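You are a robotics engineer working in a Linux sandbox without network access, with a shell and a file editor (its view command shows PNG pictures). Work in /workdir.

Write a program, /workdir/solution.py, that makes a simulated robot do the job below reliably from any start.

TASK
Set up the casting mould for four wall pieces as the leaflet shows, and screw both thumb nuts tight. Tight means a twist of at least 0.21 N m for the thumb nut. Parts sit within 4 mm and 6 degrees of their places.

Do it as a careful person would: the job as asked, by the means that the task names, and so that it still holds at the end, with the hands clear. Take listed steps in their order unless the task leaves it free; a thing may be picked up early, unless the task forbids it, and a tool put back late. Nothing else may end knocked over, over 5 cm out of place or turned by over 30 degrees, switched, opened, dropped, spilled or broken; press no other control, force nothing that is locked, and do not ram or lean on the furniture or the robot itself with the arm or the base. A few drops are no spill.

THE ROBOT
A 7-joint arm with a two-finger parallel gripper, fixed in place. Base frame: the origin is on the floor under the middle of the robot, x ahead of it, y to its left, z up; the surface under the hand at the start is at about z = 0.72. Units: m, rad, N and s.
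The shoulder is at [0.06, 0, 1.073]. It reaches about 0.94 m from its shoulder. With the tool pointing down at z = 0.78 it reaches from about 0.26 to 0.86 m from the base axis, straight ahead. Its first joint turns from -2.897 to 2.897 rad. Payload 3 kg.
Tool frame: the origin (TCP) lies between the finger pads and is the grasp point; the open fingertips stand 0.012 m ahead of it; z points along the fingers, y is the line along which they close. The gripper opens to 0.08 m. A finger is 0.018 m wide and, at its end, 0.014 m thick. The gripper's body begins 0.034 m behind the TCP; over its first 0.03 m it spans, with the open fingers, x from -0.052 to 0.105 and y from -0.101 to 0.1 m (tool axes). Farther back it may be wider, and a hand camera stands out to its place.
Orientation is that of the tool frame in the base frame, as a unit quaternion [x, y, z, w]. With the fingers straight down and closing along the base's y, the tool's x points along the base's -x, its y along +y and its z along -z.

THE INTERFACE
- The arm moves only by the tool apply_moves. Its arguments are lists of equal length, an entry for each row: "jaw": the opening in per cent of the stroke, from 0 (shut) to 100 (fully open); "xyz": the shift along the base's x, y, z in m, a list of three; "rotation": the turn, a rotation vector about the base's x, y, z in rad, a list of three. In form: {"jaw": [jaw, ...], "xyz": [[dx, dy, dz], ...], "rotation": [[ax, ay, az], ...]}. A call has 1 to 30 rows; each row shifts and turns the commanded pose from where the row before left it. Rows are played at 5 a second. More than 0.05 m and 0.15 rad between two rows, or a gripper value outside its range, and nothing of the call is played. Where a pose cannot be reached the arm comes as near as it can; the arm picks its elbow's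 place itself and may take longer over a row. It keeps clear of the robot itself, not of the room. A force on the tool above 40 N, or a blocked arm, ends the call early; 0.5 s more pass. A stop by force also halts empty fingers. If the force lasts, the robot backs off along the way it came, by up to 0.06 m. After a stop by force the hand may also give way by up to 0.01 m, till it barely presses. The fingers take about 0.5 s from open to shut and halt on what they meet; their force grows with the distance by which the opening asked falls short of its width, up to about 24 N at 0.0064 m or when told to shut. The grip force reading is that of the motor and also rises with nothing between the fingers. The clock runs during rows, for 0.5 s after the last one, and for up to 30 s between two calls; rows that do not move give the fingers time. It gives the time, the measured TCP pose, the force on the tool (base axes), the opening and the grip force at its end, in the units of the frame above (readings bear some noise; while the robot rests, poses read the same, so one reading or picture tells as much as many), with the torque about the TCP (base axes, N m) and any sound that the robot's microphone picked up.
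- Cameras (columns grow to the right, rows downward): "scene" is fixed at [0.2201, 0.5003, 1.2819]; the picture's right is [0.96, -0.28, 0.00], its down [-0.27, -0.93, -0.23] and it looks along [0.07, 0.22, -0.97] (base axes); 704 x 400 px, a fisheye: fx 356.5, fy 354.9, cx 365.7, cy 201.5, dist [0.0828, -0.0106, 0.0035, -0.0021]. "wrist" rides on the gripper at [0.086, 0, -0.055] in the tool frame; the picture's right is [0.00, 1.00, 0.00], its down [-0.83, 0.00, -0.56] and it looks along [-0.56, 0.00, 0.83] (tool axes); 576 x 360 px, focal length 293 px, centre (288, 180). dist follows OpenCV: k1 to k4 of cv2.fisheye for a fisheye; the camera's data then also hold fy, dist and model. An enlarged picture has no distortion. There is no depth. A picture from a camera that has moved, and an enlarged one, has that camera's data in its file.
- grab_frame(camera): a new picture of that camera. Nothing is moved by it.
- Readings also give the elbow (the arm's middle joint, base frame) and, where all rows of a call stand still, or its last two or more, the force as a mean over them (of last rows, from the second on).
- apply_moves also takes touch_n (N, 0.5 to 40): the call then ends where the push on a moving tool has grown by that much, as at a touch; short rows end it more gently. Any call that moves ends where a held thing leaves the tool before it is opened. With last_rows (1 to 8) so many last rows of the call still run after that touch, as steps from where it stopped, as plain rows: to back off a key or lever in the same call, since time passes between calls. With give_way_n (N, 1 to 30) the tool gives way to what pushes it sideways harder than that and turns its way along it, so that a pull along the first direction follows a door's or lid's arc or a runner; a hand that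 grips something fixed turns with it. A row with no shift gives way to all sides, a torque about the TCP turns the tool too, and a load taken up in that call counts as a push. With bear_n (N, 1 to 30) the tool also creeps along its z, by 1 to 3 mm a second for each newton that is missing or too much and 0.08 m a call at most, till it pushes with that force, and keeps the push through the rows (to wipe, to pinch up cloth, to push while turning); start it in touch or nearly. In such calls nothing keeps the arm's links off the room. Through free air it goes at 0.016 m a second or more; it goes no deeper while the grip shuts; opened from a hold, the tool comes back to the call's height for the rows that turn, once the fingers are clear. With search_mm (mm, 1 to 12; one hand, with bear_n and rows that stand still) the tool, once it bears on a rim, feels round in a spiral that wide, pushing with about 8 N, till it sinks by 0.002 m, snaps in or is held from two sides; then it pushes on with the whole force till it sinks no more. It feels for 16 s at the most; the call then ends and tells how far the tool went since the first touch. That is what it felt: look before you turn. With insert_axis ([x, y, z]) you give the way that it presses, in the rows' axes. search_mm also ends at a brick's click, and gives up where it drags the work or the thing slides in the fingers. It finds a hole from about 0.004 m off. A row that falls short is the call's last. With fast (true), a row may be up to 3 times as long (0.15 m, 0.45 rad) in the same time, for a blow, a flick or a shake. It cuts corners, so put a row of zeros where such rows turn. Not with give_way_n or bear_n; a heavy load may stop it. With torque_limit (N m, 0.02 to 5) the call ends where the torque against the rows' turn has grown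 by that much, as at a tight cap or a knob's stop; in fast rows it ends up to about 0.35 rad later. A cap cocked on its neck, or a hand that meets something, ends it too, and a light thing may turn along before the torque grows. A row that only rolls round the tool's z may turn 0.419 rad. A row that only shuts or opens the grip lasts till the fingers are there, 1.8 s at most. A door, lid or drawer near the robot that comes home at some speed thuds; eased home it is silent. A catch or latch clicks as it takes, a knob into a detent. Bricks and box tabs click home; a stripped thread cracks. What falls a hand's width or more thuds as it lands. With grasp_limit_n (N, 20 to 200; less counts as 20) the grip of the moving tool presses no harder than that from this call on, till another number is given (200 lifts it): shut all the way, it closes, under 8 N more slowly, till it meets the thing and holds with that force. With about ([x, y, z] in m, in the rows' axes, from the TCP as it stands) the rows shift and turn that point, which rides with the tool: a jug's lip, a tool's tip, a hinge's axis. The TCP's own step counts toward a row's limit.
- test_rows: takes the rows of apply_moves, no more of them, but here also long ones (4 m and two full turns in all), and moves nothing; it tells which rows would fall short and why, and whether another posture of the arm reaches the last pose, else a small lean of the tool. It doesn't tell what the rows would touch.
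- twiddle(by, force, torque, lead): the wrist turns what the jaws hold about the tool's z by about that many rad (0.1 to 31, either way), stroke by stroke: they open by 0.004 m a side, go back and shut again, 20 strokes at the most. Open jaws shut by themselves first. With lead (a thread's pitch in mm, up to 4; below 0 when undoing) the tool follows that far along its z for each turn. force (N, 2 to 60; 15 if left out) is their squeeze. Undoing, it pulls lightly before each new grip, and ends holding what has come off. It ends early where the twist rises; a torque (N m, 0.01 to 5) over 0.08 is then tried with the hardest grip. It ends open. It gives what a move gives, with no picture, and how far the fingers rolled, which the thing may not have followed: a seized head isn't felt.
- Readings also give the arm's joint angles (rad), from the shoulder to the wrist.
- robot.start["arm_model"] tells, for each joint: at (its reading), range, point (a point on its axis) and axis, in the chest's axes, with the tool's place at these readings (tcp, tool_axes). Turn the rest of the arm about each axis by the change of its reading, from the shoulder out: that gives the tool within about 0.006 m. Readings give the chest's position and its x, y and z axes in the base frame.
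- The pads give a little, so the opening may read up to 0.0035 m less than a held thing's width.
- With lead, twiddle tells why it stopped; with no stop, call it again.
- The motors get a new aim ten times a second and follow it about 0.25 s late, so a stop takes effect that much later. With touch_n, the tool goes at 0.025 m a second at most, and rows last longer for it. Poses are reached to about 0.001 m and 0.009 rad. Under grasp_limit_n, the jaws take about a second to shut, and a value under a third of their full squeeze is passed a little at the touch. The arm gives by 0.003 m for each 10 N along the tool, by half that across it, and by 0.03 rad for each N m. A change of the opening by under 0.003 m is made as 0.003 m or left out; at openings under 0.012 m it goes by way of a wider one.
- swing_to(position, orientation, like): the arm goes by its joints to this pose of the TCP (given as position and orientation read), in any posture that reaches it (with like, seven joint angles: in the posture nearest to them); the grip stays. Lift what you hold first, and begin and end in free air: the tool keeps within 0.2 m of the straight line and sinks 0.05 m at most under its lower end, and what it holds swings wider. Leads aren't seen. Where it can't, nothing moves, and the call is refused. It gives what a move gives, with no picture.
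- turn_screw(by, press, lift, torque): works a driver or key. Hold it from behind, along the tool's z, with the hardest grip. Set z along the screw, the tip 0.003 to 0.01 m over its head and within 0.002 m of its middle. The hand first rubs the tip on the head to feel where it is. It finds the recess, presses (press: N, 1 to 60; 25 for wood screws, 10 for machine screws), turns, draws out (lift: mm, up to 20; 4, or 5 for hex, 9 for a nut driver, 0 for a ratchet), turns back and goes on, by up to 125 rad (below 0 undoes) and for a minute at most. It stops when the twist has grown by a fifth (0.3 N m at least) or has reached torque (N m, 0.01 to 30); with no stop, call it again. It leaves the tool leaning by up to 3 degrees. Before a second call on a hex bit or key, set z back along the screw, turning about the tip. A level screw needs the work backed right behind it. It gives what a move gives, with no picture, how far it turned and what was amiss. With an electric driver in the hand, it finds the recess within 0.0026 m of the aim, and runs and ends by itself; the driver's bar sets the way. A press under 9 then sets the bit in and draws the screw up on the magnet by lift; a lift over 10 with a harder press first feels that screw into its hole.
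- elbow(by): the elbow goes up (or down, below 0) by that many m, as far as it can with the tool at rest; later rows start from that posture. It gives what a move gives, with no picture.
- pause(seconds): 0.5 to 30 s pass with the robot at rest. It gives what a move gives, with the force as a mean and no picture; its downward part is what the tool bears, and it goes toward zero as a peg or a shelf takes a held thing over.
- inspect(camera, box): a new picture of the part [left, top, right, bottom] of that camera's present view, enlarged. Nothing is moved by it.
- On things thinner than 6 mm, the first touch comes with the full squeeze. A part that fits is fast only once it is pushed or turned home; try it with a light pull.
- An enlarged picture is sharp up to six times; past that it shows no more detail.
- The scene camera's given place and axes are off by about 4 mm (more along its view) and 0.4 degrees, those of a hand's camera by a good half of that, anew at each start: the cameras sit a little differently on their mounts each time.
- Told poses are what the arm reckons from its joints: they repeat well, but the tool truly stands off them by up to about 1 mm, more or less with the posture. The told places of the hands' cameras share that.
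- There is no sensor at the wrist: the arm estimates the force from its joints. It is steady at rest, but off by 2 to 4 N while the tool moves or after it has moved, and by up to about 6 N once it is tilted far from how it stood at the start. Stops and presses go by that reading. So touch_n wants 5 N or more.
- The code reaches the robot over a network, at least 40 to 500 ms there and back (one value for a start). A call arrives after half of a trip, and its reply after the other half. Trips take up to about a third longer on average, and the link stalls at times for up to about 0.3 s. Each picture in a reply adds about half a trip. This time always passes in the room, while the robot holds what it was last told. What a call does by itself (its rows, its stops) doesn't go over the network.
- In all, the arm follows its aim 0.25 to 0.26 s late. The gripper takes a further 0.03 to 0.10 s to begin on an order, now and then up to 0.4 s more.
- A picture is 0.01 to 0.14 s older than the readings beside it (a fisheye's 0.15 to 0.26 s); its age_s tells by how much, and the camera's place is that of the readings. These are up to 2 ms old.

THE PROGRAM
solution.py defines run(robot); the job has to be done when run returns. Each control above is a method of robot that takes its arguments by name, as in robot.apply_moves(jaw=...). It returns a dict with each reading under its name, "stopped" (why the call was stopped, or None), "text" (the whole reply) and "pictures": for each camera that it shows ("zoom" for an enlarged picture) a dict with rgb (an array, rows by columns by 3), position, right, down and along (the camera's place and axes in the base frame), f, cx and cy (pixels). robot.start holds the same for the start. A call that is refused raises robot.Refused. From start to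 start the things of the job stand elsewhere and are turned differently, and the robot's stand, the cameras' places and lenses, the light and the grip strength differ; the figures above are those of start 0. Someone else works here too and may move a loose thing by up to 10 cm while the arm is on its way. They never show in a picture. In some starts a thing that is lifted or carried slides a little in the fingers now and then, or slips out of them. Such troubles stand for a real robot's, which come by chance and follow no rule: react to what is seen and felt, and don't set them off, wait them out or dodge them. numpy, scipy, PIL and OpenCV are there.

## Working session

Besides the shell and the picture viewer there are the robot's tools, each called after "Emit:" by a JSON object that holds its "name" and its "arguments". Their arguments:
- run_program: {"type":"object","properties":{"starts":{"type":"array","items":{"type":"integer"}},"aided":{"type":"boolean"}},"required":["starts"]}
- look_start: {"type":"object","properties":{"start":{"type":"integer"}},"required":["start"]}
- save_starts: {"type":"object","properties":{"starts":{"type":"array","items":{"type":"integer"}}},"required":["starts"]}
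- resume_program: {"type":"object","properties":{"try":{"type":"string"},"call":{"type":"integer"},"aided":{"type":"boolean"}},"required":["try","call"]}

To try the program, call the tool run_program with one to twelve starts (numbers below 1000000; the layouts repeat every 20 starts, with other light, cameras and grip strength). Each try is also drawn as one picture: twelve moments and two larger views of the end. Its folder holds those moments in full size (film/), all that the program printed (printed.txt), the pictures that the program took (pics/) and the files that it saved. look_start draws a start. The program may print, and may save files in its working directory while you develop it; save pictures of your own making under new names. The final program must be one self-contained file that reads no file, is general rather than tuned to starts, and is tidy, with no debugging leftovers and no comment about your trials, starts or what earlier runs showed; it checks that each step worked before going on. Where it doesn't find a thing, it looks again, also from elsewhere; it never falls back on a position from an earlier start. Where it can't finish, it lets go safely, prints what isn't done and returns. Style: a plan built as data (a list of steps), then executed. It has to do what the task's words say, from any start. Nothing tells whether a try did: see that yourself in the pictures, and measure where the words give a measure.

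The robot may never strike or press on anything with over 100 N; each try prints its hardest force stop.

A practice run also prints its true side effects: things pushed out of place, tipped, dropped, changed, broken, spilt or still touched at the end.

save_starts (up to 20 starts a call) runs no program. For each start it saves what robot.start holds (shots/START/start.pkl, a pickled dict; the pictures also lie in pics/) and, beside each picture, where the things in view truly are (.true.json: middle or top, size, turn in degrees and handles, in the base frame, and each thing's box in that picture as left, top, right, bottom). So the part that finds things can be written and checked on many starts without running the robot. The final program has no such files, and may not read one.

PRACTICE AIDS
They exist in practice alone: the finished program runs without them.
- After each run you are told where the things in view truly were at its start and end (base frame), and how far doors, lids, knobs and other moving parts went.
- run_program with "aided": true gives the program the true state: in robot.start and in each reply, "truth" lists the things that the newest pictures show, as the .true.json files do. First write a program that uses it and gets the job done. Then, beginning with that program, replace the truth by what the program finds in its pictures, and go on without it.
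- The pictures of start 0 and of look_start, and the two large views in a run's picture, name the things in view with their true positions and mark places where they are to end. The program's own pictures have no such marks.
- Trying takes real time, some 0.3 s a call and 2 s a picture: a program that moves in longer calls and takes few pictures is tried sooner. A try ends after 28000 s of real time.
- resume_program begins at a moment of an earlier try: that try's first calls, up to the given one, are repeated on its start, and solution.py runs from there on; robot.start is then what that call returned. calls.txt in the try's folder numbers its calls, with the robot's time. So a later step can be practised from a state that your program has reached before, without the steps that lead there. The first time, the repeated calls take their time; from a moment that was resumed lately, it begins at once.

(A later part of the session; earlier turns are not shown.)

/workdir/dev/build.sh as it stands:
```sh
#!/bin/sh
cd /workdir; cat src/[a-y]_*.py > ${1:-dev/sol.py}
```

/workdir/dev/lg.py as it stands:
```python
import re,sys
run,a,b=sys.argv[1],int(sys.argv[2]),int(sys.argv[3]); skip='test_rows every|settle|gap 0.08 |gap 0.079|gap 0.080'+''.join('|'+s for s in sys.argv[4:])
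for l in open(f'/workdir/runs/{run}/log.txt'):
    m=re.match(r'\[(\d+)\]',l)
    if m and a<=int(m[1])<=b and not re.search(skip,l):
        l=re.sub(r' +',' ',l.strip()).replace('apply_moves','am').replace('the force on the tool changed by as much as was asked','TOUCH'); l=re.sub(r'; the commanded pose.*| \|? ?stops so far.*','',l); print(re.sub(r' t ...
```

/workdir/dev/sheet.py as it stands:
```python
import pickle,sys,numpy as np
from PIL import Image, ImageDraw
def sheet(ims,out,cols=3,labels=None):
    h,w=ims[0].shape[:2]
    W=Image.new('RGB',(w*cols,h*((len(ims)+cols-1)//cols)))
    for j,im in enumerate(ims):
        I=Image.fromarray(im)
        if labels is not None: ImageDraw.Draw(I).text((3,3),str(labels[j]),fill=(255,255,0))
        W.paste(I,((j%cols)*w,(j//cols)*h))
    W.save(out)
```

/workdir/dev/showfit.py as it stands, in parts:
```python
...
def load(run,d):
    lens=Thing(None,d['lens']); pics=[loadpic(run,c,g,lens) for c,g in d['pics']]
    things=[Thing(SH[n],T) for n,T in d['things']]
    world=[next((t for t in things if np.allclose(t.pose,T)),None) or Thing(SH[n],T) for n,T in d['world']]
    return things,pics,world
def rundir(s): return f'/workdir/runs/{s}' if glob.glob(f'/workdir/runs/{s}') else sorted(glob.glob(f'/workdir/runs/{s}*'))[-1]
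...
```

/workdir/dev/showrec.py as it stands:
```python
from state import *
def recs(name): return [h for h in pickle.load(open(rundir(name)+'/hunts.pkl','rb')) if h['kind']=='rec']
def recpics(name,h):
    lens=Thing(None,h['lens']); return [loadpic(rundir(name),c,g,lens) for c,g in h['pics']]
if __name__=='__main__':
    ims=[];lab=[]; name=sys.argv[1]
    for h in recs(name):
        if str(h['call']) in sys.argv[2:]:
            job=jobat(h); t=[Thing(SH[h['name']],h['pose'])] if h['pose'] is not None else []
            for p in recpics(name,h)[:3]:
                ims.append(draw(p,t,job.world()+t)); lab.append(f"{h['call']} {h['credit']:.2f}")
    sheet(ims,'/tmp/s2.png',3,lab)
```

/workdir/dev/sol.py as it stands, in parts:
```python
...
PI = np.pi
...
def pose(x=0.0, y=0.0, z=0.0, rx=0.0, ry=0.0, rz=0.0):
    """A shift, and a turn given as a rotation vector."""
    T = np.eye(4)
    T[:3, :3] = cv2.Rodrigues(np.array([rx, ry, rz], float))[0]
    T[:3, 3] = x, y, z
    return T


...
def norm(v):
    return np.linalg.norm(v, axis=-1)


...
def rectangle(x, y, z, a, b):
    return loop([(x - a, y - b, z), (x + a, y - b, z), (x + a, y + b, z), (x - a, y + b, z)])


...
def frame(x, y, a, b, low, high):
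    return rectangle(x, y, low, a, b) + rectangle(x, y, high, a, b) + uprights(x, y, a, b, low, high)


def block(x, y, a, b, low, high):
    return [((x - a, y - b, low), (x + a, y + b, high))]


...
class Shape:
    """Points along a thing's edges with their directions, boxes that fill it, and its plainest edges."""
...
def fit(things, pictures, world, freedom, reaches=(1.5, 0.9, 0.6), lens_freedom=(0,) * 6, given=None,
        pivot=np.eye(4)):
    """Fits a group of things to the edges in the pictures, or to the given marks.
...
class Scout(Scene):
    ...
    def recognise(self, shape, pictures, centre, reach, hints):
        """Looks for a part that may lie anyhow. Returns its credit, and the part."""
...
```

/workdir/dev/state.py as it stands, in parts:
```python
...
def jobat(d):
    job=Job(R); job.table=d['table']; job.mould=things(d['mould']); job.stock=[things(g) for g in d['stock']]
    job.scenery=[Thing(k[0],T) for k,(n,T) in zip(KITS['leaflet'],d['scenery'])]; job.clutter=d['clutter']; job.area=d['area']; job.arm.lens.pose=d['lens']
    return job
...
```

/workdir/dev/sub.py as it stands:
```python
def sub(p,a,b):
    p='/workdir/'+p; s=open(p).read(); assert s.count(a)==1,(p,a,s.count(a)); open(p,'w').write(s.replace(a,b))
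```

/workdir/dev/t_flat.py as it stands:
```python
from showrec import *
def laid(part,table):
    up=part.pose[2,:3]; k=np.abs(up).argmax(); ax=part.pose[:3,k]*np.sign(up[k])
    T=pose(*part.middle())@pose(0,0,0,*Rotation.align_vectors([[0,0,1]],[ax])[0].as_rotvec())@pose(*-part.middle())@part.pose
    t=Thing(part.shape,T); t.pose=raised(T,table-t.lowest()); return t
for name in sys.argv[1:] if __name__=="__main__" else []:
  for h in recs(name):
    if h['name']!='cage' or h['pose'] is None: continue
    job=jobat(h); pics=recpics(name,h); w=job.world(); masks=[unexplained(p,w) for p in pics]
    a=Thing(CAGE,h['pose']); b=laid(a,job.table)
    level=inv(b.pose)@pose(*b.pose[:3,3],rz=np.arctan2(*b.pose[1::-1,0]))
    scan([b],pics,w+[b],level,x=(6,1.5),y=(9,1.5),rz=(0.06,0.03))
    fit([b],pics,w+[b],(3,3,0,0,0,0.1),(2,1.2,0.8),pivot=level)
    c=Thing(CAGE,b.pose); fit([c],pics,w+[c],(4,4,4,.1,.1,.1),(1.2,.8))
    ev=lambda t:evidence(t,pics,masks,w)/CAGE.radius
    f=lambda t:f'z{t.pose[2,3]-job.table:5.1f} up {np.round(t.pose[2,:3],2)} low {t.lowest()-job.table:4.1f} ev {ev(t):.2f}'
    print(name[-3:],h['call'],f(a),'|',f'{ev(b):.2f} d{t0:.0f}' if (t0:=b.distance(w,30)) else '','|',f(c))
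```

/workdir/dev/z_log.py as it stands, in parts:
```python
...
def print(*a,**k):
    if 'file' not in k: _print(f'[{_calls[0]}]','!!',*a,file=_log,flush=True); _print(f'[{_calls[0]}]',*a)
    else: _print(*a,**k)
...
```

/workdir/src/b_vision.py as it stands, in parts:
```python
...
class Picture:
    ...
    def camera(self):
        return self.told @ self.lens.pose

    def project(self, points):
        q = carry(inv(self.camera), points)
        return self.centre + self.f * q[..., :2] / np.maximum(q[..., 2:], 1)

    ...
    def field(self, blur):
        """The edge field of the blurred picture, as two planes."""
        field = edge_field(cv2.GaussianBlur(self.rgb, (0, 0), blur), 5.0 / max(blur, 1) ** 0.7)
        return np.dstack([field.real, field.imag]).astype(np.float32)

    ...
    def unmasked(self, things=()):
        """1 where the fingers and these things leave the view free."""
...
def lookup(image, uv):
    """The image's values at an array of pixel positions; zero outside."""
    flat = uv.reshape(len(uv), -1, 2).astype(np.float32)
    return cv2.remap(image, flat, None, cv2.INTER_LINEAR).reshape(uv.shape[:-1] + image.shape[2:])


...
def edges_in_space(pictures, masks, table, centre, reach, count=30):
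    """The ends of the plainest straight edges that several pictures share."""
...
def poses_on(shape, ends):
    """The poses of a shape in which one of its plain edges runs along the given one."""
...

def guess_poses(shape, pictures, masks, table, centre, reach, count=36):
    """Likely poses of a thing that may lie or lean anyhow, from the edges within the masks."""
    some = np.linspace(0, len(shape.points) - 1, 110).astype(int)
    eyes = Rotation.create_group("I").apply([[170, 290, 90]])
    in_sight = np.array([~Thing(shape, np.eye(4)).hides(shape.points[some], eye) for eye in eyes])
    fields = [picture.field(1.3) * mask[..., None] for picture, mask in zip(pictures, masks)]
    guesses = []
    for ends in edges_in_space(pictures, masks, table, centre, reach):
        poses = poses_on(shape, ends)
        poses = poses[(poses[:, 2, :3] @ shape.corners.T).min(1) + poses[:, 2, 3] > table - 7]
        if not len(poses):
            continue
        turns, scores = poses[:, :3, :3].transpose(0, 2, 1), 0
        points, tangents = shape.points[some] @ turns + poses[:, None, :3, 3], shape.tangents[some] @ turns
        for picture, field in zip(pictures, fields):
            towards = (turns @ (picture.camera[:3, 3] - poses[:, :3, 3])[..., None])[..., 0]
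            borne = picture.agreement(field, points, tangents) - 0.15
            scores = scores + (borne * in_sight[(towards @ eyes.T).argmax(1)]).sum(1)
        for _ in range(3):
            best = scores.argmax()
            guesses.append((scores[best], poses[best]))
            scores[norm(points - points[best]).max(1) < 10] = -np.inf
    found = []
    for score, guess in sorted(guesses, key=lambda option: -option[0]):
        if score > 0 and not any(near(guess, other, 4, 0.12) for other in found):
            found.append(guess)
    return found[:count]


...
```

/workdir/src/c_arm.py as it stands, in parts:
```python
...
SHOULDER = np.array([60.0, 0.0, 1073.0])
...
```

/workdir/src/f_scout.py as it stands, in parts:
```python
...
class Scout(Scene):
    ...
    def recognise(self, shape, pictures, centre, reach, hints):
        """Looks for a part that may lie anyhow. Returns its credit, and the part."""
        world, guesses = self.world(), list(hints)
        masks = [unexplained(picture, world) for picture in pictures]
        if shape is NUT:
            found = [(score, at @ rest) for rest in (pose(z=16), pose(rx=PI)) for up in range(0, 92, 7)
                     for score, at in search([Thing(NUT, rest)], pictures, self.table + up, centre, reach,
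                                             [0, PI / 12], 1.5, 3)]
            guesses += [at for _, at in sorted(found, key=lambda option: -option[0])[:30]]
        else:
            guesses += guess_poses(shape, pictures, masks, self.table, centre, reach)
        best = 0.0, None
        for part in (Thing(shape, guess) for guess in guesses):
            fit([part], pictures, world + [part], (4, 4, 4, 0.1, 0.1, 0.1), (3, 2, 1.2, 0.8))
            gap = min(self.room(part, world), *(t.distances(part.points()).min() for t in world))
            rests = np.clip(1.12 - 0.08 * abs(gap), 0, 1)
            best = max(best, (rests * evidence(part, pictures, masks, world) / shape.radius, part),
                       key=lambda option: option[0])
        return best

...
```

View /tmp/s.png

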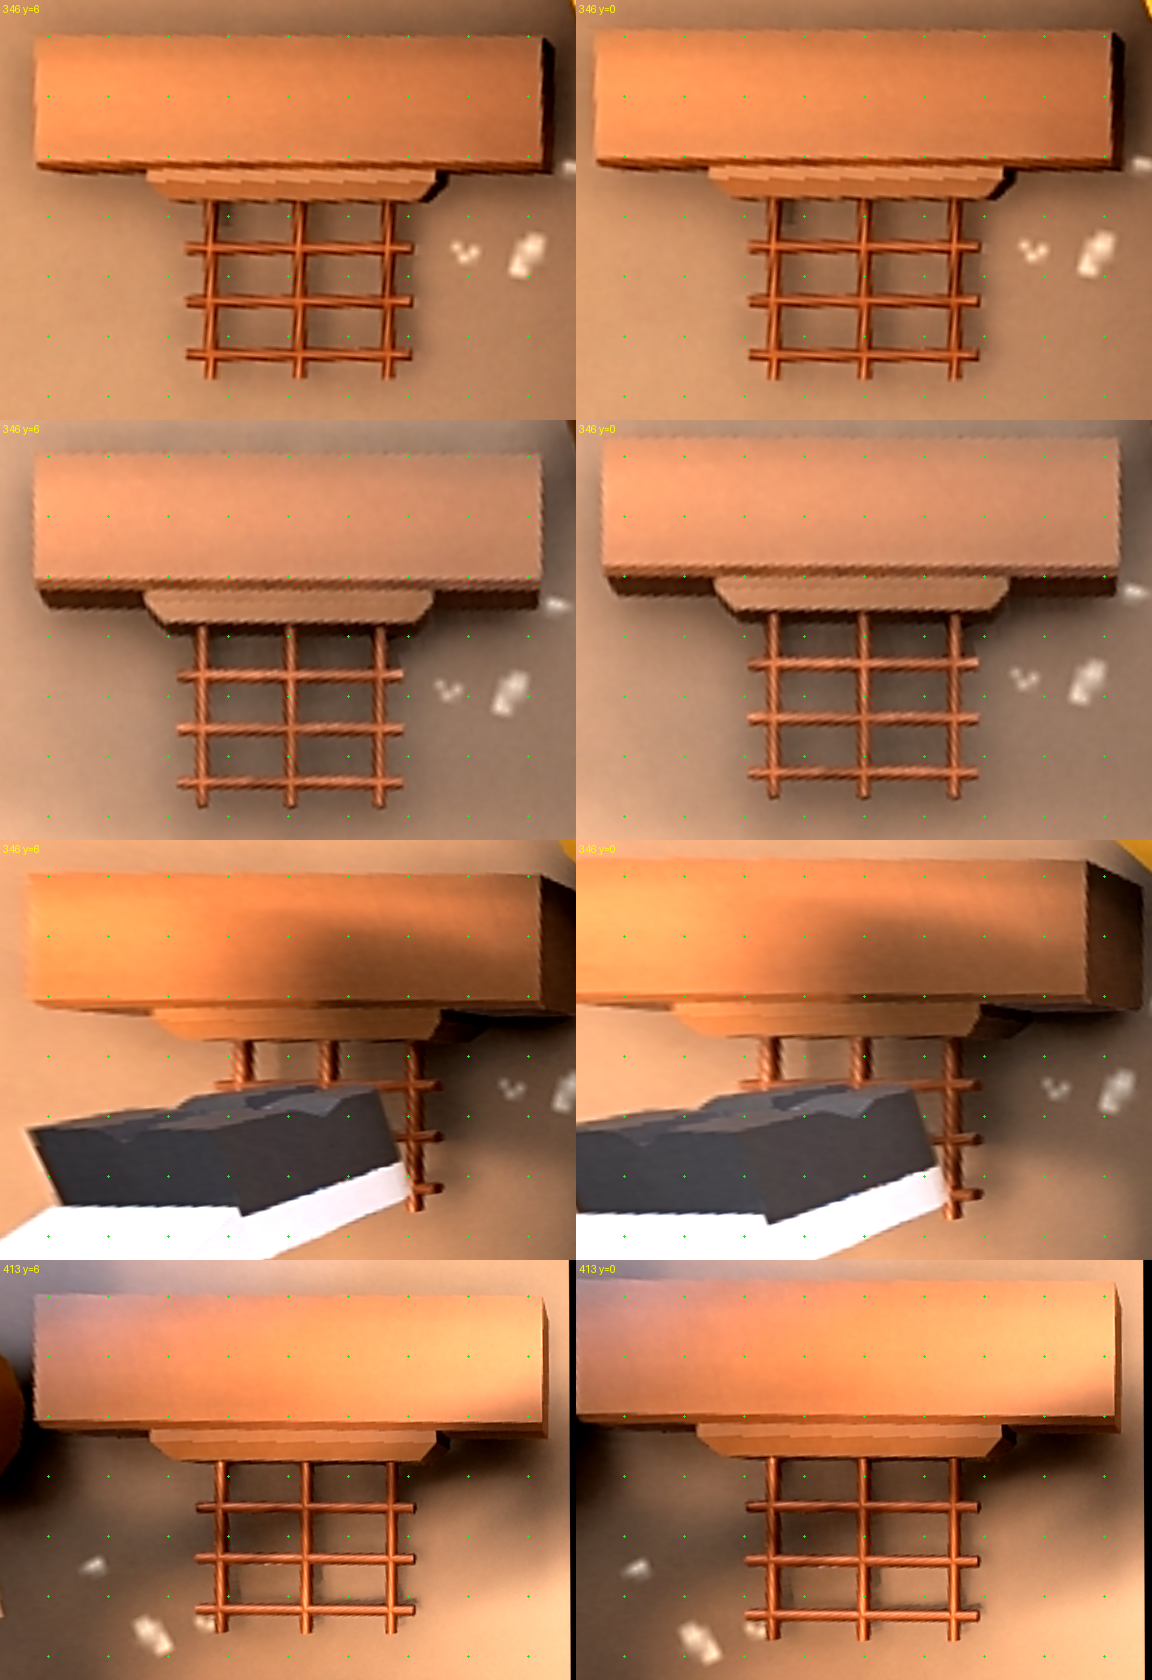

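```bash
cd /workdir/dev; cat e.py | head -20; cat > e.py <<'E'
from sub import sub
sub('a_geometry',"""    edges = frame(0, 0, 42, 6, -19, 0) + rectangle(0, 0, -22, 42, 4.5)[1::2] + rectangle(0, 0, -26.5, 21, 4)[::2]
    edges += [((x, 0, -28), (x, 0, -57)) for x in (-16, 16)] + [((-19, 0, -55), (19, 0, -55))]
    boxes = block(0, 0, 42, 6, -19, 0) + block(0, 0, 42, 4.5, -22, -19) + block(0, 0, 23, 4, -26.5, -22)
    return Shape("cage", edges, boxes + block(0, 0, 19, 0.2, -59, -26.5), 1.5, [edges[0], edges[4]])
""","""    edges = frame(0, 0, 42, 6, -20.5, 0) + rectangle(0, 0, -22, 42, 4.5)[1::2] + rectangle(0, 0, -27, 21, 2.5)[::2]
    edges += [((x, 0, -28), (x, 0, -57)) for x in (-16, -14, 14, 16)] + [((-19, 0, z), (19, 0, z)) for z in (-52, -54)]
    boxes = block(0, 0, 42, 6, -20.5, 0) + block(0, 0, 42, 4.5, -22, -20.5) + block(0, 0, 23, 2.5, -27, -22)
    return Shape("cage", edges, boxes + block(0, 0, 19, 0.2, -58, -27), 1.5, [edges[0], edges[4]])
""")
E
cat sub.py; cat util.py | head -20
```

```text
from sub import sub
J='src/g_job.py'
sub(J,'''    def offset_from_seat(self''','''    def start_thread(self):
        """Turns the held nut on the stud's tip under a light push. Tells whether it then holds against a pull."""
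        axis, angle = pose(*self.held.pose[:3, 3]), np.clip(roll_of(self.arm.aim) + 2.6, 0.5, 2.4)
        self.arm.follow([axis @ pose(rz=-a) @ inv(axis) @ self.arm.aim for a in np.linspace(0, angle, 18)],
                        bear_n=5, torque_limit=0.2)
        before = self.arm.pose
        self.go(raised(self.arm.aim, 4), 2)
        return (self.arm.pose - before)[2, 3] < 1.2

    def offset_from_seat(self''')
sub(J,'''            if norm(self.grip.tool[:2, 3]) > 2.5 or tilt_of(self.grip.tool) > 0.07:
                self.refuse("is not held straight")
            if self.lower(seat, 0, 1.5) > 3.5:
                self.balk("the nut doesn't go on")
        nut, self.held = self.held, None
''','''            if norm(self.grip.tool[:2, 3]) > 4 or tilt_of(self.grip.tool) > 0.12:
                self.refuse("is not held straight")
            if self.lower(seat, 0, 1.5) > 3 or not self.start_thread():
def sub(p,a,b):
    p='/workdir/'+p; s=open(p).read(); assert s.count(a)==1,(p,a,s.count(a)); open(p,'w').write(s.replace(a,b))
import sys,pickle,numpy as np,cv2
sys.path.insert(0,'/workdir/dev')
from sol import *
from sheet import sheet
np.set_printoptions(precision=2,suppress=True,linewidth=180)
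def logp(n): return f'/workdir/runs/00{8 if n<10 else 9}_start{n}/log.pkl'
def truths(L):
    T=[]
    for t,p,r,tr in L:
        for o in tr or []:
            if not any(o['name']==q['name'] and np.linalg.norm(np.subtract(o['centre'],q['centre']))<0.004 for q in T): T.append(o)
    return T
def draw(pic,things,world=None,col=(0,255,0),im=None):
    im=pic.rgb.astype(np.uint8).copy() if im is None else im
    for t in things:
        P=t.points(); s=pic.shows(P,things if world is None else world)
        for u,v in pic.project(P[s]): im[int(round(v)),int(round(u))]=col
    return im
def p6(T): return np.r_[T[:3,3],np.degrees(turn_of(T))]
```

```bash
cd /workdir/dev; sed -i "s/sub('a_geometry'/sub('src\/a_geometry.py'/" e.py; python e.py && ./build.sh && cat > t_rec.py <<'E'
from t_flat import *
import time
kind=sys.argv[1]
for name in sys.argv[2:]:
  name,_,calls=name.partition(':')
  for h in recs(name):
    if h['name']!=kind or calls and str(h['call']) not in calls.split(','): continue
    job=jobat(h); pics=recpics(name,h); t=time.time()
    c,p=job.recognise(SH[kind],pics,h['centre'],h['reach'],h['hints'][:0 if kind=='cage' else 9])
    f=lambda T:'none' if T is None else f'{T[0,3]:.0f} {T[1,3]:.0f} z{T[2,3]-job.table:5.1f} up {np.round(T[2,:3],2)}'
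    print(name[-3:],h['call'],h['reach'],f"old {h['credit']:.2f}",f(h['pose']),f'| new {c:.2f}',f(p and p.pose),f'{time.time()-t:.0f}s',flush=True)
E
(python t_rec.py cage 024_start113 024_start123 > /tmp/a.txt &  python t_rec.py cage 024_start116 024_start120 > /tmp/b.txt; wait); cat /tmp/a.txt /tmp/b.txt
```

```text
113 258 150 old 1.64 426 -311 z 64.9 up [0.   0.7  0.72] | new 3.78 426 -311 z 64.6 up [0.01 0.71 0.71] 8s
113 302 150 old 3.05 595 -298 z  7.5 up [-0.   -0.99  0.15] | new 7.05 595 -298 z  6.7 up [-0. -1. -0.] 8s
113 324 150 old 3.04 606 -304 z 10.4 up [ 0.   -0.98  0.2 ] | new 6.77 606 -304 z  6.2 up [ 0.01  1.   -0.01] 8s
113 346 150 old 2.49 616 -304 z 12.0 up [-0.01  0.97  0.26] | new 6.62 616 -305 z  6.7 up [ 0.   -1.   -0.01] 8s
113 368 150 old 2.85 617 -306 z 17.7 up [ 0.01 -0.94  0.34] | new 6.70 619 -307 z  6.7 up [-0.   -1.   -0.01] 8s
113 393 150 old 2.10 621 -309 z  8.8 up [-0.01 -0.98  0.19] | new 6.70 621 -309 z  7.1 up [ 0.01 -1.   -0.02] 8s
113 413 150 old 3.05 628 -315 z 12.8 up [-0.   -0.96  0.26] | new 7.05 629 -315 z  6.6 up [ 0.    1.   -0.03] 9s
113 436 150 old 2.41 634 -320 z  7.8 up [-0.   -0.99  0.11] | new 6.99 633 -320 z  7.0 up [ 0.    1.   -0.02] 8s
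113 464 150 old 4.07 552 -312 z  9.5 up [-0.   -0.99  0.17] | new 7.10 552 -312 z  5.9 up [ 0.01  1.   -0.03] 9s
123 321 150 old 1.69 480 445 z 12.6 up [ 0.02 -0.96  0.29] | new 5.78 479 446 z  6.2 up [ 0.01 -1.    0.01] 8s
123 350 150 old 3.05 480 446 z  9.3 up [ 0.01 -0.99  0.16] | new 6.43 480 446 z  5.1 up [ 0.01 -1.   -0.06] 8s
123 371 150 old 1.90 489 447 z 11.7 up [-0.01  0.96  0.26] | new 4.68 489 448 z  6.0 up [ 0.01 -1.   -0.03] 8s
123 395 150 old 1.51 497 442 z  5.1 up [ 0.02 -1.   -0.04] | new 4.58 497 442 z  5.5 up [ 0.01 -1.   -0.08] 8s
116 249 150 old 4.07 667 312 z 68.0 up [-0.  0.  1.] | new 4.25 667 312 z 68.3 up [-0.    0.01  1.  ] 9s
116 339 150 old 1.59 473 527 z 19.2 up [ 0.32 -0.95 -0.04] | new 4.44 474 527 z 19.1 up [ 0.31 -0.95 -0.02] 7s
116 348 150 old 1.65 474 527 z 18.4 up [ 0.31 -0.95 -0.  ] | new 6.23 474 527 z 19.4 up [ 0.31 -0.95 -0.01] 8s
116 370 150 old 2.11 453 543 z 19.9 up [ 0.32 -0.95  0.03] | new 6.57 453 543 z 19.3 up [ 0.31 -0.95 -0.02] 8s
116 398 150 old 2.64 478 322 z 10.4 up [-0.   -0.98  0.21] | new 6.43 478 322 z  5.8 up [ 0.01  1.   -0.01] 7s
116 421 150 old 2.65 481 319 z 11.2 up [0.01 0.98 0.21] | new 6.09 482 319 z  6.8 up [-0.01 -1.    0.01] 8s
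116 450 150 old 1.90 484 358 z  9.8 up [0.   0.97 0.23] | new 6.06 485 359 z  6.3 up [-0.01 -1.    0.01] 8s
116 471 150 old 2.27 494 361 z  8.9 up [ 0.   -0.99  0.14] | new 6.66 494 361 z  6.3 up [-0.   -1.    0.01] 9s
116 495 150 old 1.91 494 370 z  7.7 up [0.   0.99 0.11] | new 5.78 494 370 z  6.9 up [-0.01 -1.    0.  ] 8s
116 540 150 old 1.99 485 327 z 11.9 up [-0.02 -0.97  0.23] | new 6.49 485 327 z  6.0 up [-0.01 -1.   -0.03] 8s
116 560 150 old 2.43 492 322 z 11.3 up [0.01 0.97 0.24] | new 6.23 493 322 z  6.2 up [ 0.01  1.   -0.01] 8s
116 581 150 old 2.50 496 318 z  7.5 up [-0.   -0.99  0.11] | new 6.43 497 317 z  6.1 up [-0.01 -1.   -0.02] 8s
120 242 150 old 3.78 706 212 z 68.1 up [-0. -0.  1.] | new 3.97 706 212 z 68.3 up [-0.   -0.01  1.  ] 7s
120 287 150 old 1.77 663 251 z 66.3 up [0.   0.69 0.72] | new 3.41 663 251 z 66.1 up [0.01 0.7  0.71] 6s
120 313 150 old 3.71 303 426 z  1.2 up [-0.01 -0.01 -1.  ] | new 2.99 303 426 z  0.2 up [-0.   -0.01 -1.  ] 8s
120 322 150 old 3.93 303 426 z  1.3 up [-0.    0.01 -1.  ] | new 2.98 303 426 z -0.5 up [-0.  0. -1.] 8s
120 345 150 old 1.55 469 138 z  7.3 up [ 0.   -0.99 -0.15] | new 4.71 469 139 z  7.1 up [ 0.   -0.97 -0.23] 7s
120 354 150 old 2.15 469 138 z  7.2 up [-0.   -0.99 -0.15] | new 4.93 469 139 z  6.8 up [-0.   -0.97 -0.23] 7s
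```

```bash
cd /workdir/dev; cat > t_reg.py <<'E'
from state import *
import collections
kind=sys.argv[1]; R_=collections.defaultdict(list)
for name in sys.argv[2:]:
    run=rundir(name)
    for d in pickle.load(open(run+'/fits.pkl','rb')):
        if kind in [n for n,T in d['things']] and d['score']>0.35:
            things,pics,world=load(run,d); a=things[0].pose
            s=fit(things,pics,world,(1,1,1,.01,.01,.01),(1.2,.8,.6))
            R_[d['who'],len(things)>1].append((d['score'],s,norm((things[0].pose-a)[:3,3])))
for k,v in R_.items():
    v=np.array(v); print(k,len(v),'old min/med',v[:,0].min().round(2),np.median(v[:,0]).round(2),'new',v[:,1].min().round(2),np.median(v[:,1]).round(2),'moved med/max',np.median(v[:,2]).round(2),v[:,2].max().round(2))
E
python t_reg.py cage 024_start112 024_start119 024_start117 024_start114; grep -h recognise ../runs/024*/log.txt | grep -v "cage\|nut" | awk '{print $3,$7}' | sort | awk '{a[$1]=a[$1]" "$2} END{for(k in a)print k,a[k]}'
```

```text
('discover', True) 15 old min/med 0.4 0.58 new 0.39 0.57 moved med/max 0.66 1.12
('pinpoint', True) 16 old min/med 0.76 0.8 new 0.78 0.82 moved med/max 0.18 0.56
('pinpoint', False) 20 old min/med 0.81 0.94 new 0.86 0.97 moved med/max 0.37 0.52
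('feel', False) 48 old min/med 0.6 0.9 new 0.57 0.92 moved med/max 0.05 2.18
('offset_from_seat', False) 16 old min/med 0.94 0.95 new 0.99 1.0 moved med/max 0.15 0.83
('align', True) 25 old min/med 0.74 0.85 new 0.75 0.85 moved med/max 0.04 0.77
('offset_from_seat', True) 24 old min/med 0.75 0.84 new 0.77 0.85 moved med/max 0.04 0.3
('withdraw', True) 4 old min/med 0.83 0.85 new 0.83 0.85 moved med/max 0.06 0.07
side  4.93 6.08
plate  0.26 3.43 3.60 3.79 3.88 3.88 3.90 3.97 4.07 4.12 4.16 4.23 4.29 4.31 4.31 4.37 4.44 4.56 4.60 4.63 4.64 4.72 4.73 4.81 4.89 4.97 5.07 5.14 5.16 5.24 5.27 5.42 5.54 5.54 5.58 5.71
bar  4.12 5.60 5.68 5.86
```

```bash
cd /workdir/dev; python lg.py 024_start123 1 250 | grep -B12 -m1 "40 N\|hardest" | cut -c1-220; grep -n -m1 "hardest" ../runs/024_start123/log.txt | cut -c1-400;  grep -n -m1 -B6 "hardest" ../runs/024_start116/log.txt | cut -c1-300; python lg.py 024_start112 366 392 | cut -c1-250; python lg.py 024_start120 378 432 'fit ' | cut -c1-250
```

```text
330:[250]     apply_moves 3  t417.8 [0.266, 0.5403, 0.8042] F [1.5, 0.2, -0.5] gap 0.0185 q1 0.826 stops so far: 1, the hardest at 40 N | stopped in row 1: the force on the tool passed its limit at 40 N (the readings are from after the stop); the commanded pose is now the measured one
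659-[564]     apply_moves 13 {'touch_n': 12} t1146.3 [0.4982, 0.3614, 0.7689] F [0.0, 0.2, 1.3] gap 0.034 q1 0.581 
660-[566]   fit pinpoint cage 1 0.67 at 491.5 322.1 730.9 / 71.5 31.4 41.1 d -0.4 -0.2 -0.2 / -0.0 -0.3 -0.1
661-[566]   fit pinpoint cage 1 0.73 at 491.4 322.2 731.5 / 70.8 31.3 41.3 d -0.1 0.6 -0.0 / -0.7 0.1 -0.1
662-[567]     apply_moves 2  t1148.3 [0.4983, 0.3602, 0.7641] F [1.2, -0.3, 1.4] gap 0.034 q1 0.59 
663-[567]   settle 0.4 0.3 -0.4 / -0.1 0.1 -0.1 (0.0s)
664-[568]     apply_moves 7 {'touch_n': 10} t1150.4 [0.5028, 0.3569, 0.7423] F [-0.6, 0.9, 3.0] gap 0.034 q1 0.599 
665:[569]     apply_moves 3  t1151.4 [0.5033, 0.3578, 0.7439] F [1.2, -0.1, 1.9] gap 0.0019 q1 0.607 stops so far: 1, the hardest at 40 N | stopped in row 1: the force on the tool passed its limit at 40 N (the readings are from after the stop); the commanded pose is now the measured one
[366] am 7 {'touch_n': 12} [0.4607, 0.1574, 0.7894] F [-1.0, 0.2, 1.9] gap 0.0221
[368] fit pinpoint plate 1 0.91 at 441.0 153.8 750.3 / 119.5 15.3 -119.5 d -0.8 -0.6 1.2 / 1.5 0.0 0.0
[368] fit pinpoint plate 1 0.91 at 441.0 153.8 750.3 / 119.6 15.3 -119.4 d 0.0 0.0 0.0 / 0.0 0.1 0.0
[369] am 2 [0.4594, 0.158, 0.7842] F [-0.3, 1.0, 3.1] gap 0.0221
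[370] am 2 [0.4584, 0.1586, 0.7845] F [-0.3, 0.4, 1.6] gap 0.0221
[371] am 2 [0.4583, 0.1584, 0.7845] F [-1.5, 0.0, 0.9] gap 0.0221
[372] am 7 {'touch_n': 10} [0.4586, 0.1583, 0.7624] F [0.0, 0.0, 2.8] gap 0.0221
[373] am 3 [0.4585, 0.1583, 0.7624] F [-0.2, 0.1, 2.9] gap 0.0099
[374] am 6 [0.4579, 0.1581, 0.7873] F [-0.5, 0.0, -0.1] gap 0.0099
[375] am 14 [0.4581, 0.1584, 1.0101] F [-1.3, 0.4, 0.1] gap 0.0099 out of reach, approached as far as the arm can: row 10 (row 10: the arm would meet the robot's body; short by 0.023 m and 0.0 rad)
[375] REFUSED swing_to it found no way there; nothing moved
[376] am 30 [0.4559, 0.1621, 1.0088] F [-0.5, -1.6, -0.2] gap 0.0099 out of reach, approached as far as the arm can: row 3 (row 3: the arm would meet the robot's body; short by 0.01 m and 0.07 rad)
[376] !! set plate 4 into its grooves: a move was stopped (the pose is out of reach)
[377] am 5 [0.4559, 0.1621, 1.0088] F [-0.7, -1.2, -0.2] gap 0.0099 out of reach, approached as far as the arm can: row 1 (row 1: the arm would meet the robot's body; short by 0.024 m and 0.0 rad)
[377] REFUSED swing_to it found no way there; nothing moved
[378] test_rows would fall short: row 3, 4, 5, 6, 7, 8, 9, 10, 11, 12, 13, 14, 15, 16, 17, 18, 19, 20, 21, 22, 23, 24, 25, 26, 27, 28, 29, 30 (row 3: the arm would meet the robot's body; short by 0.004 m and 0.035 ra
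[379] test_rows would fall short: row 17 (row 17: the arm would meet the robot's body; short by 0.007 m and 0.052 rad; no clear posture reaches the last pose from here; it does with the tool turned by [0.122, 0.035,
[380] test_rows would fall short: row 4, 5, 6, 7, 8, 9, 10, 11, 12, 13, 14, 15, 16, 17, 18, 19, 20, 21, 22, 23, 24, 25, 26, 27, 28, 29, 30 (row 4: the arm would meet the robot's body; short by 0.018 m and 0.157 rad;
[381] test_rows would fall short: row 13 (row 13: the arm would meet the robot's body; short by 0.009 m and 0.087 rad; another posture of the arm reaches the last pose)
[382] test_rows would fall short: row 3, 4, 5, 6, 7, 8, 9, 10, 11, 12, 13, 14, 15, 16, 17, 18, 19, 20, 21, 22, 23, 24, 25, 26, 27, 28, 29, 30 (row 3: the arm would meet the robot's body; short by 0.017 m and 0.14 rad
[383] test_rows would fall short: row 12, 18, 19, 20, 21, 22, 23, 24, 25, 26, 27, 28, 29, 30 (row 12: the arm would meet the robot's body; short by 0.005 m and 0.052 rad; another posture of the arm reaches the last p
[384] test_rows would fall short: row 16, 17, 18, 19, 20, 21, 22, 23, 24, 25, 26, 27, 28, 29, 30 (row 16: the arm would meet the robot's body; short by 0.009 m and 0.087 rad; another posture of the arm reaches the la
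[385] test_rows would fall short: row 14 (row 14: the arm would meet the robot's body; short by 0.014 m and 0.157 rad; another posture of the arm reaches the last pose)
[385] checked plate 8.51 from 237.9 -148.2 256.1 / 89.5 52.5 -90.9 grip -12.1 -0.0 -18.1 / 89.9 -0.0 -155.9 w 10 open 16 tilt 0.51 DETOUR 58.0 -182.4 29.0 / 0.1 -0.0 0.0 (28.6s)
[386] am 5 [0.4559, 0.1621, 1.0088] F [-0.5, -1.3, -0.2] gap 0.0099 out of reach, approached as far as the arm can: row 1 (row 1: the arm would meet the robot's body; short by 0.024 m and 0.0 rad)
[386] REFUSED swing_to it found no way there; nothing moved
[387] am 30 [0.3617, 0.2352, 0.9553] F [-1.5, 0.9, -0.1] gap 0.0099 out of reach, approached as far as the arm can: row 18 (row 18: the arm would meet the robot's body; short by 0.006 m and 0.07 rad)
[387] !! set plate 4 into its grooves: a move was stopped (the pose is out of reach)
[388] am 8 [0.3618, 0.2351, 1.1082] F [-0.4, 1.7, -1.1] gap 0.0099
[389] swing_to 0 [0.4699, 0.3197, 1.1077] F [0.1, 1.3, -1.7] gap 0.0099
[390] checked plate 8.76 from 142.6 -32.8 365.7 / 50.3 44.4 -87.0 grip -12.1 -0.0 -18.1 / 89.9 -0.0 -155.9 w 10 open 16 tilt 0.00 DETOUR -55.2 -154.2 29.0 / 0.0 0.2 -180.0 (3.0s)
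[391] am 30 [0.2354, 0.3515, 0.8256] F [-1.5, 0.3, 4.0] gap 0.0099
[378] am 26 [0.5755, 0.1872, 0.8425] F [1.2, -1.8, -0.2] gap 0.0234
[379] am 10 {'touch_n': 12} [0.5752, 0.1873, 0.8024] F [1.7, -0.2, -0.7] gap 0.0234
[381] !! hang cage 2 in its notches: the cage has moved
[382] am 7 [0.5748, 0.1871, 0.8421] F [0.5, -0.6, -4.3] gap 0.0234
[384] checked cage 4.28 from 321.3 -77.9 18.9 / -0.9 90.0 1.3 grip -12.0 0.0 -0.5 / -70.1 0.0 165.8 w 12 open 24 tilt 0.77 (2.4s)
[385] am 12 [0.5828, 0.1837, 0.8419] F [1.1, -2.1, -0.4] gap 0.0234
[386] am 10 {'touch_n': 12} [0.5832, 0.1837, 0.8003] F [0.6, -0.5, -0.4] gap 0.0234
[389] am 2 [0.579, 0.1888, 0.794] F [-0.4, -2.1, -1.8] gap 0.0234
[390] am 7 {'touch_n': 10} [0.5788, 0.1889, 0.7717] F [1.5, -0.5, -0.7] gap 0.0234
[391] am 3 [0.5787, 0.1889, 0.7717] F [1.4, -0.4, -0.8] gap 0.0115
[392] am 6 [0.5785, 0.1884, 0.7967] F [2.3, -1.4, -3.7] gap 0.0115
[393] am 30 [0.3894, 0.4704, 0.91] F [1.4, -2.7, -3.6] gap 0.0115
[394] am 5 [0.39, 0.4705, 0.8748] F [0.3, -1.3, -3.0] gap 0.0115
[395] am 4 {'touch_n': 12} [0.3897, 0.4702, 0.8718] F [-0.7, -1.6, -3.2] gap 0.0115 out of reach, approached as far as the arm can: row 2 (row 2: joint 6 at its end (1 is at the shoulder); short by 0.005 m and 0.0 rad)
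[395] !! hang cage 2 in its notches: a move was stopped (the pose is out of reach)
[396] am 7 [0.3903, 0.4708, 0.9113] F [-0.1, -2.1, -3.1] gap 0.0115
[397] am 2 [0.3904, 0.4708, 0.9113] F [-0.1, -2.2, -3.1] gap 0.0115
[398] am 8 [0.39, 0.471, 0.8718] F [0.2, -2.5, -3.0] gap 0.0115 out of reach, approached as far as the arm can: row 7 (row 7: joint 6 at its end (1 is at the shoulder); short by 0.009 m and 0.0 rad)
[398] !! hang cage 2 in its notches: a move was stopped (the pose is out of reach)
[399] am 7 [0.3902, 0.4707, 0.9122] F [-1.3, -1.2, -5.4] gap 0.0115
[400] am 2 [0.3902, 0.4708, 0.9121] F [-1.3, -1.2, -5.5] gap 0.0115
[401] am 8 [0.3906, 0.47, 0.8726] F [0.2, -2.4, -2.5] gap 0.0115 out of reach, approached as far as the arm can: row 7 (row 7: joint 6 at its end (1 is at the shoulder); short by 0.009 m and 0.0 rad)
[401] !! hang cage 2 in its notches: a move was stopped (the pose is out of reach)
[402] am 7 [0.3904, 0.4697, 0.9124] F [0.9, -2.6, -5.0] gap 0.0115
[403] am 2 [0.3905, 0.4697, 0.9123] F [0.9, -2.5, -5.0] gap 0.0115
[404] am 8 [0.3911, 0.4706, 0.8725] F [-1.0, -0.3, -2.3] gap 0.0115 out of reach, approached as far as the arm can: row 7 (row 7: joint 6 at its end (1 is at the shoulder); short by 0.009 m and 0.0 rad)
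[404] !! hang cage 2 in its notches: a move was stopped (the pose is out of reach)
[405] am 7 [0.3903, 0.4707, 0.9121] F [-1.1, -1.2, -5.8] gap 0.0115
[406] am 2 [0.3905, 0.4707, 0.912] F [-1.1, -1.1, -5.8] gap 0.0115
[407] am 8 [0.3905, 0.4704, 0.869] F [1.8, -2.4, -2.9] gap 0.0115 out of reach, approached as far as the arm can: row 7 (row 7: joint 6 at its end (1 is at the shoulder); short by 0.004 m and 0.0 rad)
[409] feel cage True grip -9.1 -0.5 -0.1 / -68.0 -0.1 166.4 (0.5s)
[410] am 3 [0.3918, 0.4736, 0.8606] F [1.6, -1.1, -4.5] gap 0.0115
[411] am 2 [0.3926, 0.4727, 0.8562] F [1.0, -0.5, -3.8] gap 0.0115
[413] feel cage True grip -9.2 -0.4 -0.5 / -68.5 -0.1 166.1 (0.5s)
[414] am 2 [0.3917, 0.4736, 0.8563] F [0.9, -0.9, -3.4] gap 0.0115
[415] am 2 [0.392, 0.4734, 0.857] F [1.4, -1.5, -4.0] gap 0.0115
[416] am 2 [0.3911, 0.4727, 0.8571] F [1.7, -0.6, -3.7] gap 0.0115
[417] am 2 [0.3922, 0.4727, 0.8573] F [0.8, -1.5, -4.0] gap 0.0115
[418] am 18 {'touch_n': 10} [0.3922, 0.4759, 0.8359] F [0.5, -2.7, -2.4] gap 0.0115 out of reach, approached as far as the arm can: row 13 (row 13: joint 6 at its end (1 is at the shoulder); short by 0.005 m and 0.0 rad)
[419] am 11 {'touch_n': 10} [0.3922, 0.4758, 0.8317] F [-1.0, -1.3, -1.6] gap 0.0115 out of reach, approached as far as the arm can: row 3 (row 3: joint 6 at its end (1 is at the shoulder); short by 0.005 m and 0.0 rad)
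[419] lower height 3.3 short 24.4 (0.0s)
[419] !! hang cage 2 in its notches: the cage doesn't go in
[420] am 7 [0.3912, 0.4761, 0.8721] F [-0.1, -2.8, -4.2] gap 0.0115
[421] am 2 [0.3912, 0.4763, 0.8721] F [-0.1, -2.8, -4.2] gap 0.0115
[422] am 3 [0.3912, 0.4716, 0.8631] F [0.1, -1.0, -1.7] gap 0.0115
[424] feel cage True grip -9.2 -0.5 -0.9 / -69.1 -0.1 165.9 (0.4s)
[425] am 3 [0.3909, 0.4731, 0.8593] F [0.8, -2.1, -1.9] gap 0.0115
[426] am 2 [0.3904, 0.4727, 0.8592] F [1.2, -1.3, -1.6] gap 0.0115 out of reach, approached as far as the arm can: row 1 (row 1: joint 6 at its end (1 is at the shoulder); short by 0.004 m and 0.017 rad)
[427] am 2 [0.3912, 0.4723, 0.8581] F [-0.1, -1.0, -2.8] gap 0.0115 out of reach, approached as far as the arm can: row 1 (row 1: joint 6 at its end (1 is at the shoulder); short by 0.004 m and 0.017 rad)
[428] am 2 [0.3914, 0.4722, 0.8584] F [0.0, -0.8, -3.1] gap 0.0115
[429] am 19 {'touch_n': 10} [0.3909, 0.4747, 0.8364] F [-0.6, -1.9, -4.4] gap 0.0115 out of reach, approached as far as the arm can: row 13 (row 13: joint 6 at its end (1 is at the shoulder); short by 0.005 m and 0.0 rad)
[430] am 11 {'touch_n': 10} [0.3913, 0.4749, 0.8317] F [-0.4, -0.6, -3.9] gap 0.0115 out of reach, approached as far as the arm can: row 3 (row 3: joint 6 at its end (1 is at the shoulder); short by 0.005 m and 0.0 rad)
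[430] lower height 3.3 short 25.1 (0.0s)
[430] !! hang cage 2 in its notches: the cage doesn't go in
[431] am 7 [0.3905, 0.4757, 0.8722] F [0.2, -1.0, -6.4] gap 0.0115
[432] checked cage 9.91 from -20.9 2.3 132.6 / -2.3 0.5 89.5 grip -9.2 -0.5 -0.9 / -69.1 -0.1 165.9 w 12 open 18 tilt 0.75 DETOUR -68.0 -161.8 21.2 / 46.8 81.3 -46.7 (20.2s)
```

```bash
cd /workdir/dev; python - <<'E'
import pickle,glob
f=sorted(glob.glob('/workdir/shots/*/start.pkl'))[0]
d=pickle.load(open(f,'rb')); import pprint; pprint.pprint(d['arm_model'],width=200)
E
python lg.py 024_start123 240 252 | cut -c1-250; grep -h "out of reach" ../runs/02[014]*/log.txt | grep -o "(row [0-9]*: [^;]*" | cut -d: -f2 | sort | uniq -c
```

```text
{'at': [1.16867, -0.26424, 0.38415, 2.51886, 0.12828, 0.87249, 1.4577],
 'axis': [[0.0, 0.0, 1.0], [-0.9202, 0.3914, 0.0], [-0.1022, -0.2403, 0.9653], [-0.9947, 0.03, -0.0979], [0.0862, 0.7611, -0.6429], [-0.9936, 0.1126, 0.0001], [-0.0001, 0.0, -1.0]],
 'point': [[0.06, 0.0, 0.0], [0.06, 0.0, 0.0], [0.0277, -0.0759, 0.305], [0.0281, 0.0041, 0.325], [0.0567, 0.3498, 0.1408], [0.0567, 0.3498, 0.1408], [0.0666, 0.4373, 0.0338]],
 'range': [[-2.86234, 2.86234], [-1.72788, 1.72788], [-2.86234, 2.86234], [0.10472, 3.03687], [-2.86234, 2.86234], [-0.57596, 3.12414], [-3.64774, 2.07694]],
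 'slides': [False, False, False, False, False, False, False],
 'tcp': [0.0666, 0.4372, -0.0662],
 'tool_axes': [[-1.0, -0.0002, 0.0001], [-0.0002, 1.0, 0.0], [-0.0001, 0.0, -1.0]]}
[240] am 2 [0.6795, 0.3613, 0.8104] F [0.3, 0.1, -0.5] gap 0.0244
[241] am 7 {'touch_n': 10} [0.6801, 0.3613, 0.7883] F [-0.3, 0.5, 2.0] gap 0.0244
[242] am 3 [0.6801, 0.3613, 0.7882] F [-0.8, -0.1, 2.2] gap 0.0112
[243] am 6 [0.6794, 0.361, 0.8129] F [0.8, 0.9, -2.4] gap 0.0112
[244] am 23 [0.2658, 0.541, 0.8751] F [0.6, -2.6, 0.7] gap 0.0112
[245] am 4 {'touch_n': 12} [0.2659, 0.54, 0.8632] F [-1.0, 0.0, 2.2] gap 0.0112
[247] fit feel cage 1 0.93 at 265.7 540.5 863.7 / 0.2 -0.0 -134.9 d -0.3 -0.3 0.0 / 0.2 0.0 0.1
[247] fit feel cage 1 0.93 at 265.7 540.6 863.7 / 0.2 -0.0 -134.8 d 0.6 -0.3 0.0 / 0.2 -1.1 0.2
[247] fit feel cage 1 0.94 at 265.7 540.6 863.2 / -0.6 -0.3 -134.8 d 2.6 -0.3 7.3 / 0.2 6.2 0.2
[247] feel cage True grip 0.3 0.3 -0.7 / -0.1 0.3 179.9 (0.6s)
[247] fit align base 8 0.91 at 303.9 502.6 740.4 / 0.0 0.1 -44.9 d 0.0 -0.0 0.0 / 0.0 -0.1 -0.1
[248] am 3 [0.266, 0.5401, 0.8555] F [1.0, -1.5, 1.7] gap 0.0112
[249] am 19 {'touch_n': 10} [0.2661, 0.5402, 0.8042] F [0.3, -0.4, 2.1] gap 0.0115
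[249] lower height 0.3 short 0.1 (0.0s)
[250] am 3 [0.266, 0.5403, 0.8042] F [1.5, 0.2, -0.5] gap 0.0185
[251] am 7 [0.266, 0.5403, 0.8588] F [0.2, -0.7, -1.0] gap 0.0185
     12  joint 6 at its end (1 is at the shoulder)
      5  the arm is stretched
      8  the arm would meet the robot's body
```

```bash
cd /workdir/dev; cat > e.py <<'E'
from sub import sub
V='src/b_vision.py'; S='src/f_scout.py'; C='src/c_arm.py'; E='src/e_scene.py'; J='src/g_job.py'
sub(V,'''def guess_poses(shape, pictures, masks, table, centre, reach, count=36):
    """Likely poses of a thing that may lie or lean anyhow, from the edges within the masks."""
''','''def blobs(pictures, masks, centre, reach, size, count=10):
    """Points, level with the centre, round which the pictures show a patch of edges within their masks."""
    spots = centre + np.mgrid[-reach:reach:3, -reach:reach:3, 0:1].T[0]
    total, views = 0, 0
    for picture, mask in zip(pictures, masks):
        edges, width = norm(picture.field(1.0)) * mask, int(size * picture.f / (picture.camera[2, 3] - centre[2]))
        patch = cv2.blur(edges, (width, width)) - cv2.blur(edges, (2 * width, 2 * width))
        seen = lookup(picture.unmasked(), picture.project(spots))
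        total, views = total + seen * np.sqrt(np.maximum(lookup(patch, picture.project(spots)), 0)), views + seen
    score, found = total / (views + 1), []
    for _ in range(count):
        found.append(spots[np.unravel_index(score.argmax(), score.shape)])
        score[norm(spots - found[-1]) < size / 2] = -1
    return found


def poses_on_rim(middle):
    """The poses of a nut that stands on its rim near a point."""
    turns = np.array([pose(rz=k * PI / 10) @ pose(rx=PI / 2) @ pose(z=6) for k in range(20)])
    shifts = np.array([pose(*middle + [x, y, 0]) for x, y in itertools.product(np.arange(-8, 9, 2), repeat=2)])
    return (shifts[:, None] @ turns).reshape(-1, 4, 4)


def likely_poses(shape, families, pictures, masks, table, count=36):
    """Of some arrays of poses for a shape, those that the edges within the masks bear out best."""
''')
sub(V,'''    for ends in edges_in_space(pictures, masks, table, centre, reach):
        poses = poses_on(shape, ends)
''','''    for poses in families:
''')
sub(S,'''        else:
            guesses += guess_poses(shape, pictures, masks, self.table, centre, reach)
        best = 0.0, None
        for part in (Thing(shape, guess) for guess in guesses):
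''','''            families = map(poses_on_rim, blobs(pictures, masks, np.r_[centre[:2], self.table + 15.5], reach, 36))
        else:
            families = (poses_on(shape, ends) for ends in edges_in_space(pictures, masks, self.table, centre, reach))
        guesses += likely_poses(shape, families, pictures, masks, self.table)
        best = 0.0, None
        for part in (Thing(shape, guess) for guess in guesses if norm(guess[:3, 3] - SHOULDER) < 1000):
''')
E
python e.py && ./build.sh && (python t_rec.py nut 024_start122:426,435,455,494,504,513 024_start113 024_start114 > /tmp/a.txt &  python t_rec.py nut 024_start121 > /tmp/b.txt; wait); cat /tmp/a.txt /tmp/b.txt
```

```text
122 426 150 old 0.00 none | new 5.89 549 533 z 14.3 up [ 0.11  0.99 -0.  ] 4s
122 426 280 old 0.00 none | new 6.43 548 534 z 14.2 up [ 0.03  1.   -0.01] 6s
122 435 150 old 0.00 none | new 4.76 548 533 z 15.1 up [ 0.09  1.   -0.  ] 4s
122 455 600 old 0.00 none | new 4.55 88 862 z 13.8 up [-0.01  1.    0.08] 37s
122 494 600 old 1.63 1051 -108 z  0.1 up [-0.07 -0.05 -1.  ] | new 4.56 548 533 z 14.4 up [ 0.03  1.   -0.02] 33s
122 504 150 old 2.79 1064 -165 z 15.7 up [ 0.05 -0.06  1.  ] | new 2.37 991 -130 z  2.9 up [-0.01 -0.03 -1.  ] 3s
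122 513 150 old 3.73 1065 -166 z 14.2 up [ 0.11 -0.09  0.99] | new 0.00 none 3s
113 683 150 old 8.19 343 -234 z 15.7 up [ 0.01 -0.01  1.  ] | new 8.19 343 -234 z 15.7 up [ 0.01 -0.01  1.  ] 5s
113 707 150 old 8.19 342 -234 z 16.1 up [ 0.   -0.01  1.  ] | new 8.19 342 -234 z 16.1 up [ 0.   -0.01  1.  ] 6s
114 403 150 old 7.37 615 -168 z 16.5 up [ 0.01 -0.    1.  ] | new 7.37 615 -168 z 16.5 up [ 0.01 -0.    1.  ] 5s
114 412 150 old 8.27 615 -168 z 16.1 up [ 0.01 -0.    1.  ] | new 8.27 615 -168 z 16.1 up [ 0.01 -0.    1.  ] 5s
114 466 150 old 7.89 354 -105 z 16.7 up [0. 0. 1.] | new 7.89 354 -105 z 16.7 up [0. 0. 1.] 5s
121 389 150 old 8.36 455 272 z 17.0 up [0.01 0.   1.  ] | new 8.36 455 272 z 17.0 up [0.01 0.   1.  ] 4s
121 415 150 old 8.10 455 271 z 16.6 up [-0. -0.  1.] | new 8.10 455 271 z 16.6 up [-0. -0.  1.] 4s
121 439 150 old 5.06 423 361 z  0.7 up [-0. -0. -1.] | new 5.06 423 361 z  0.7 up [-0. -0. -1.] 3s
121 516 150 old 0.00 none | new 5.87 272 401 z 15.8 up [ 0.03  1.   -0.  ] 4s
121 516 280 old 0.34 265 406 z  1.1 up [-0.08  0.02 -1.  ] | new 5.49 273 401 z 15.7 up [ 0.01  1.   -0.01] 6s
121 525 150 old 6.00 273 401 z 15.4 up [-0.88  0.47 -0.  ] | new 6.00 273 401 z 15.4 up [-0.88  0.47 -0.  ] 4s
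121 546 150 old 0.00 none | new 4.03 325 453 z 15.2 up [ 0.06  1.   -0.  ] 4s
121 546 280 old 0.00 none | new 5.87 325 454 z 14.8 up [ 0.02  1.   -0.01] 7s
121 555 150 old 0.00 none | new 1.37 322 451 z 14.7 up [-0.02  1.   -0.01] 5s
121 575 600 old 0.23 23 972 z  1.0 up [ 0.02  0.08 -1.  ] | new 5.90 324 453 z 15.2 up [ 0.02  1.   -0.02] 33s
121 585 150 old 0.00 none | new 3.43 325 453 z 15.3 up [0.04 1.   0.  ] 4s
121 585 280 old 0.00 none | new 6.26 325 454 z 15.1 up [ 0.01  1.   -0.01] 6s
121 594 150 old 0.00 none | new 4.76 325 453 z 14.9 up [ 0.08  1.   -0.  ] 5s
121 614 600 old 0.02 -20 922 z 21.8 up [0.04 0.03 1.  ] | new 5.83 324 453 z 15.1 up [ 0.    1.   -0.02] 34s
121 624 150 old 0.00 none | new 3.77 325 453 z 15.2 up [ 0.06  1.   -0.  ] 3s
121 624 280 old 0.00 none | new 5.57 325 454 z 15.2 up [ 0.02  1.   -0.  ] 5s
121 633 150 old 0.00 none | new 4.67 325 454 z 15.1 up [-0.03  1.   -0.  ] 4s
121 653 600 old 0.49 24 972 z  1.1 up [ 0.08  0.08 -0.99] | new 5.77 324 453 z 15.4 up [ 0.01  1.   -0.01] 32s
```

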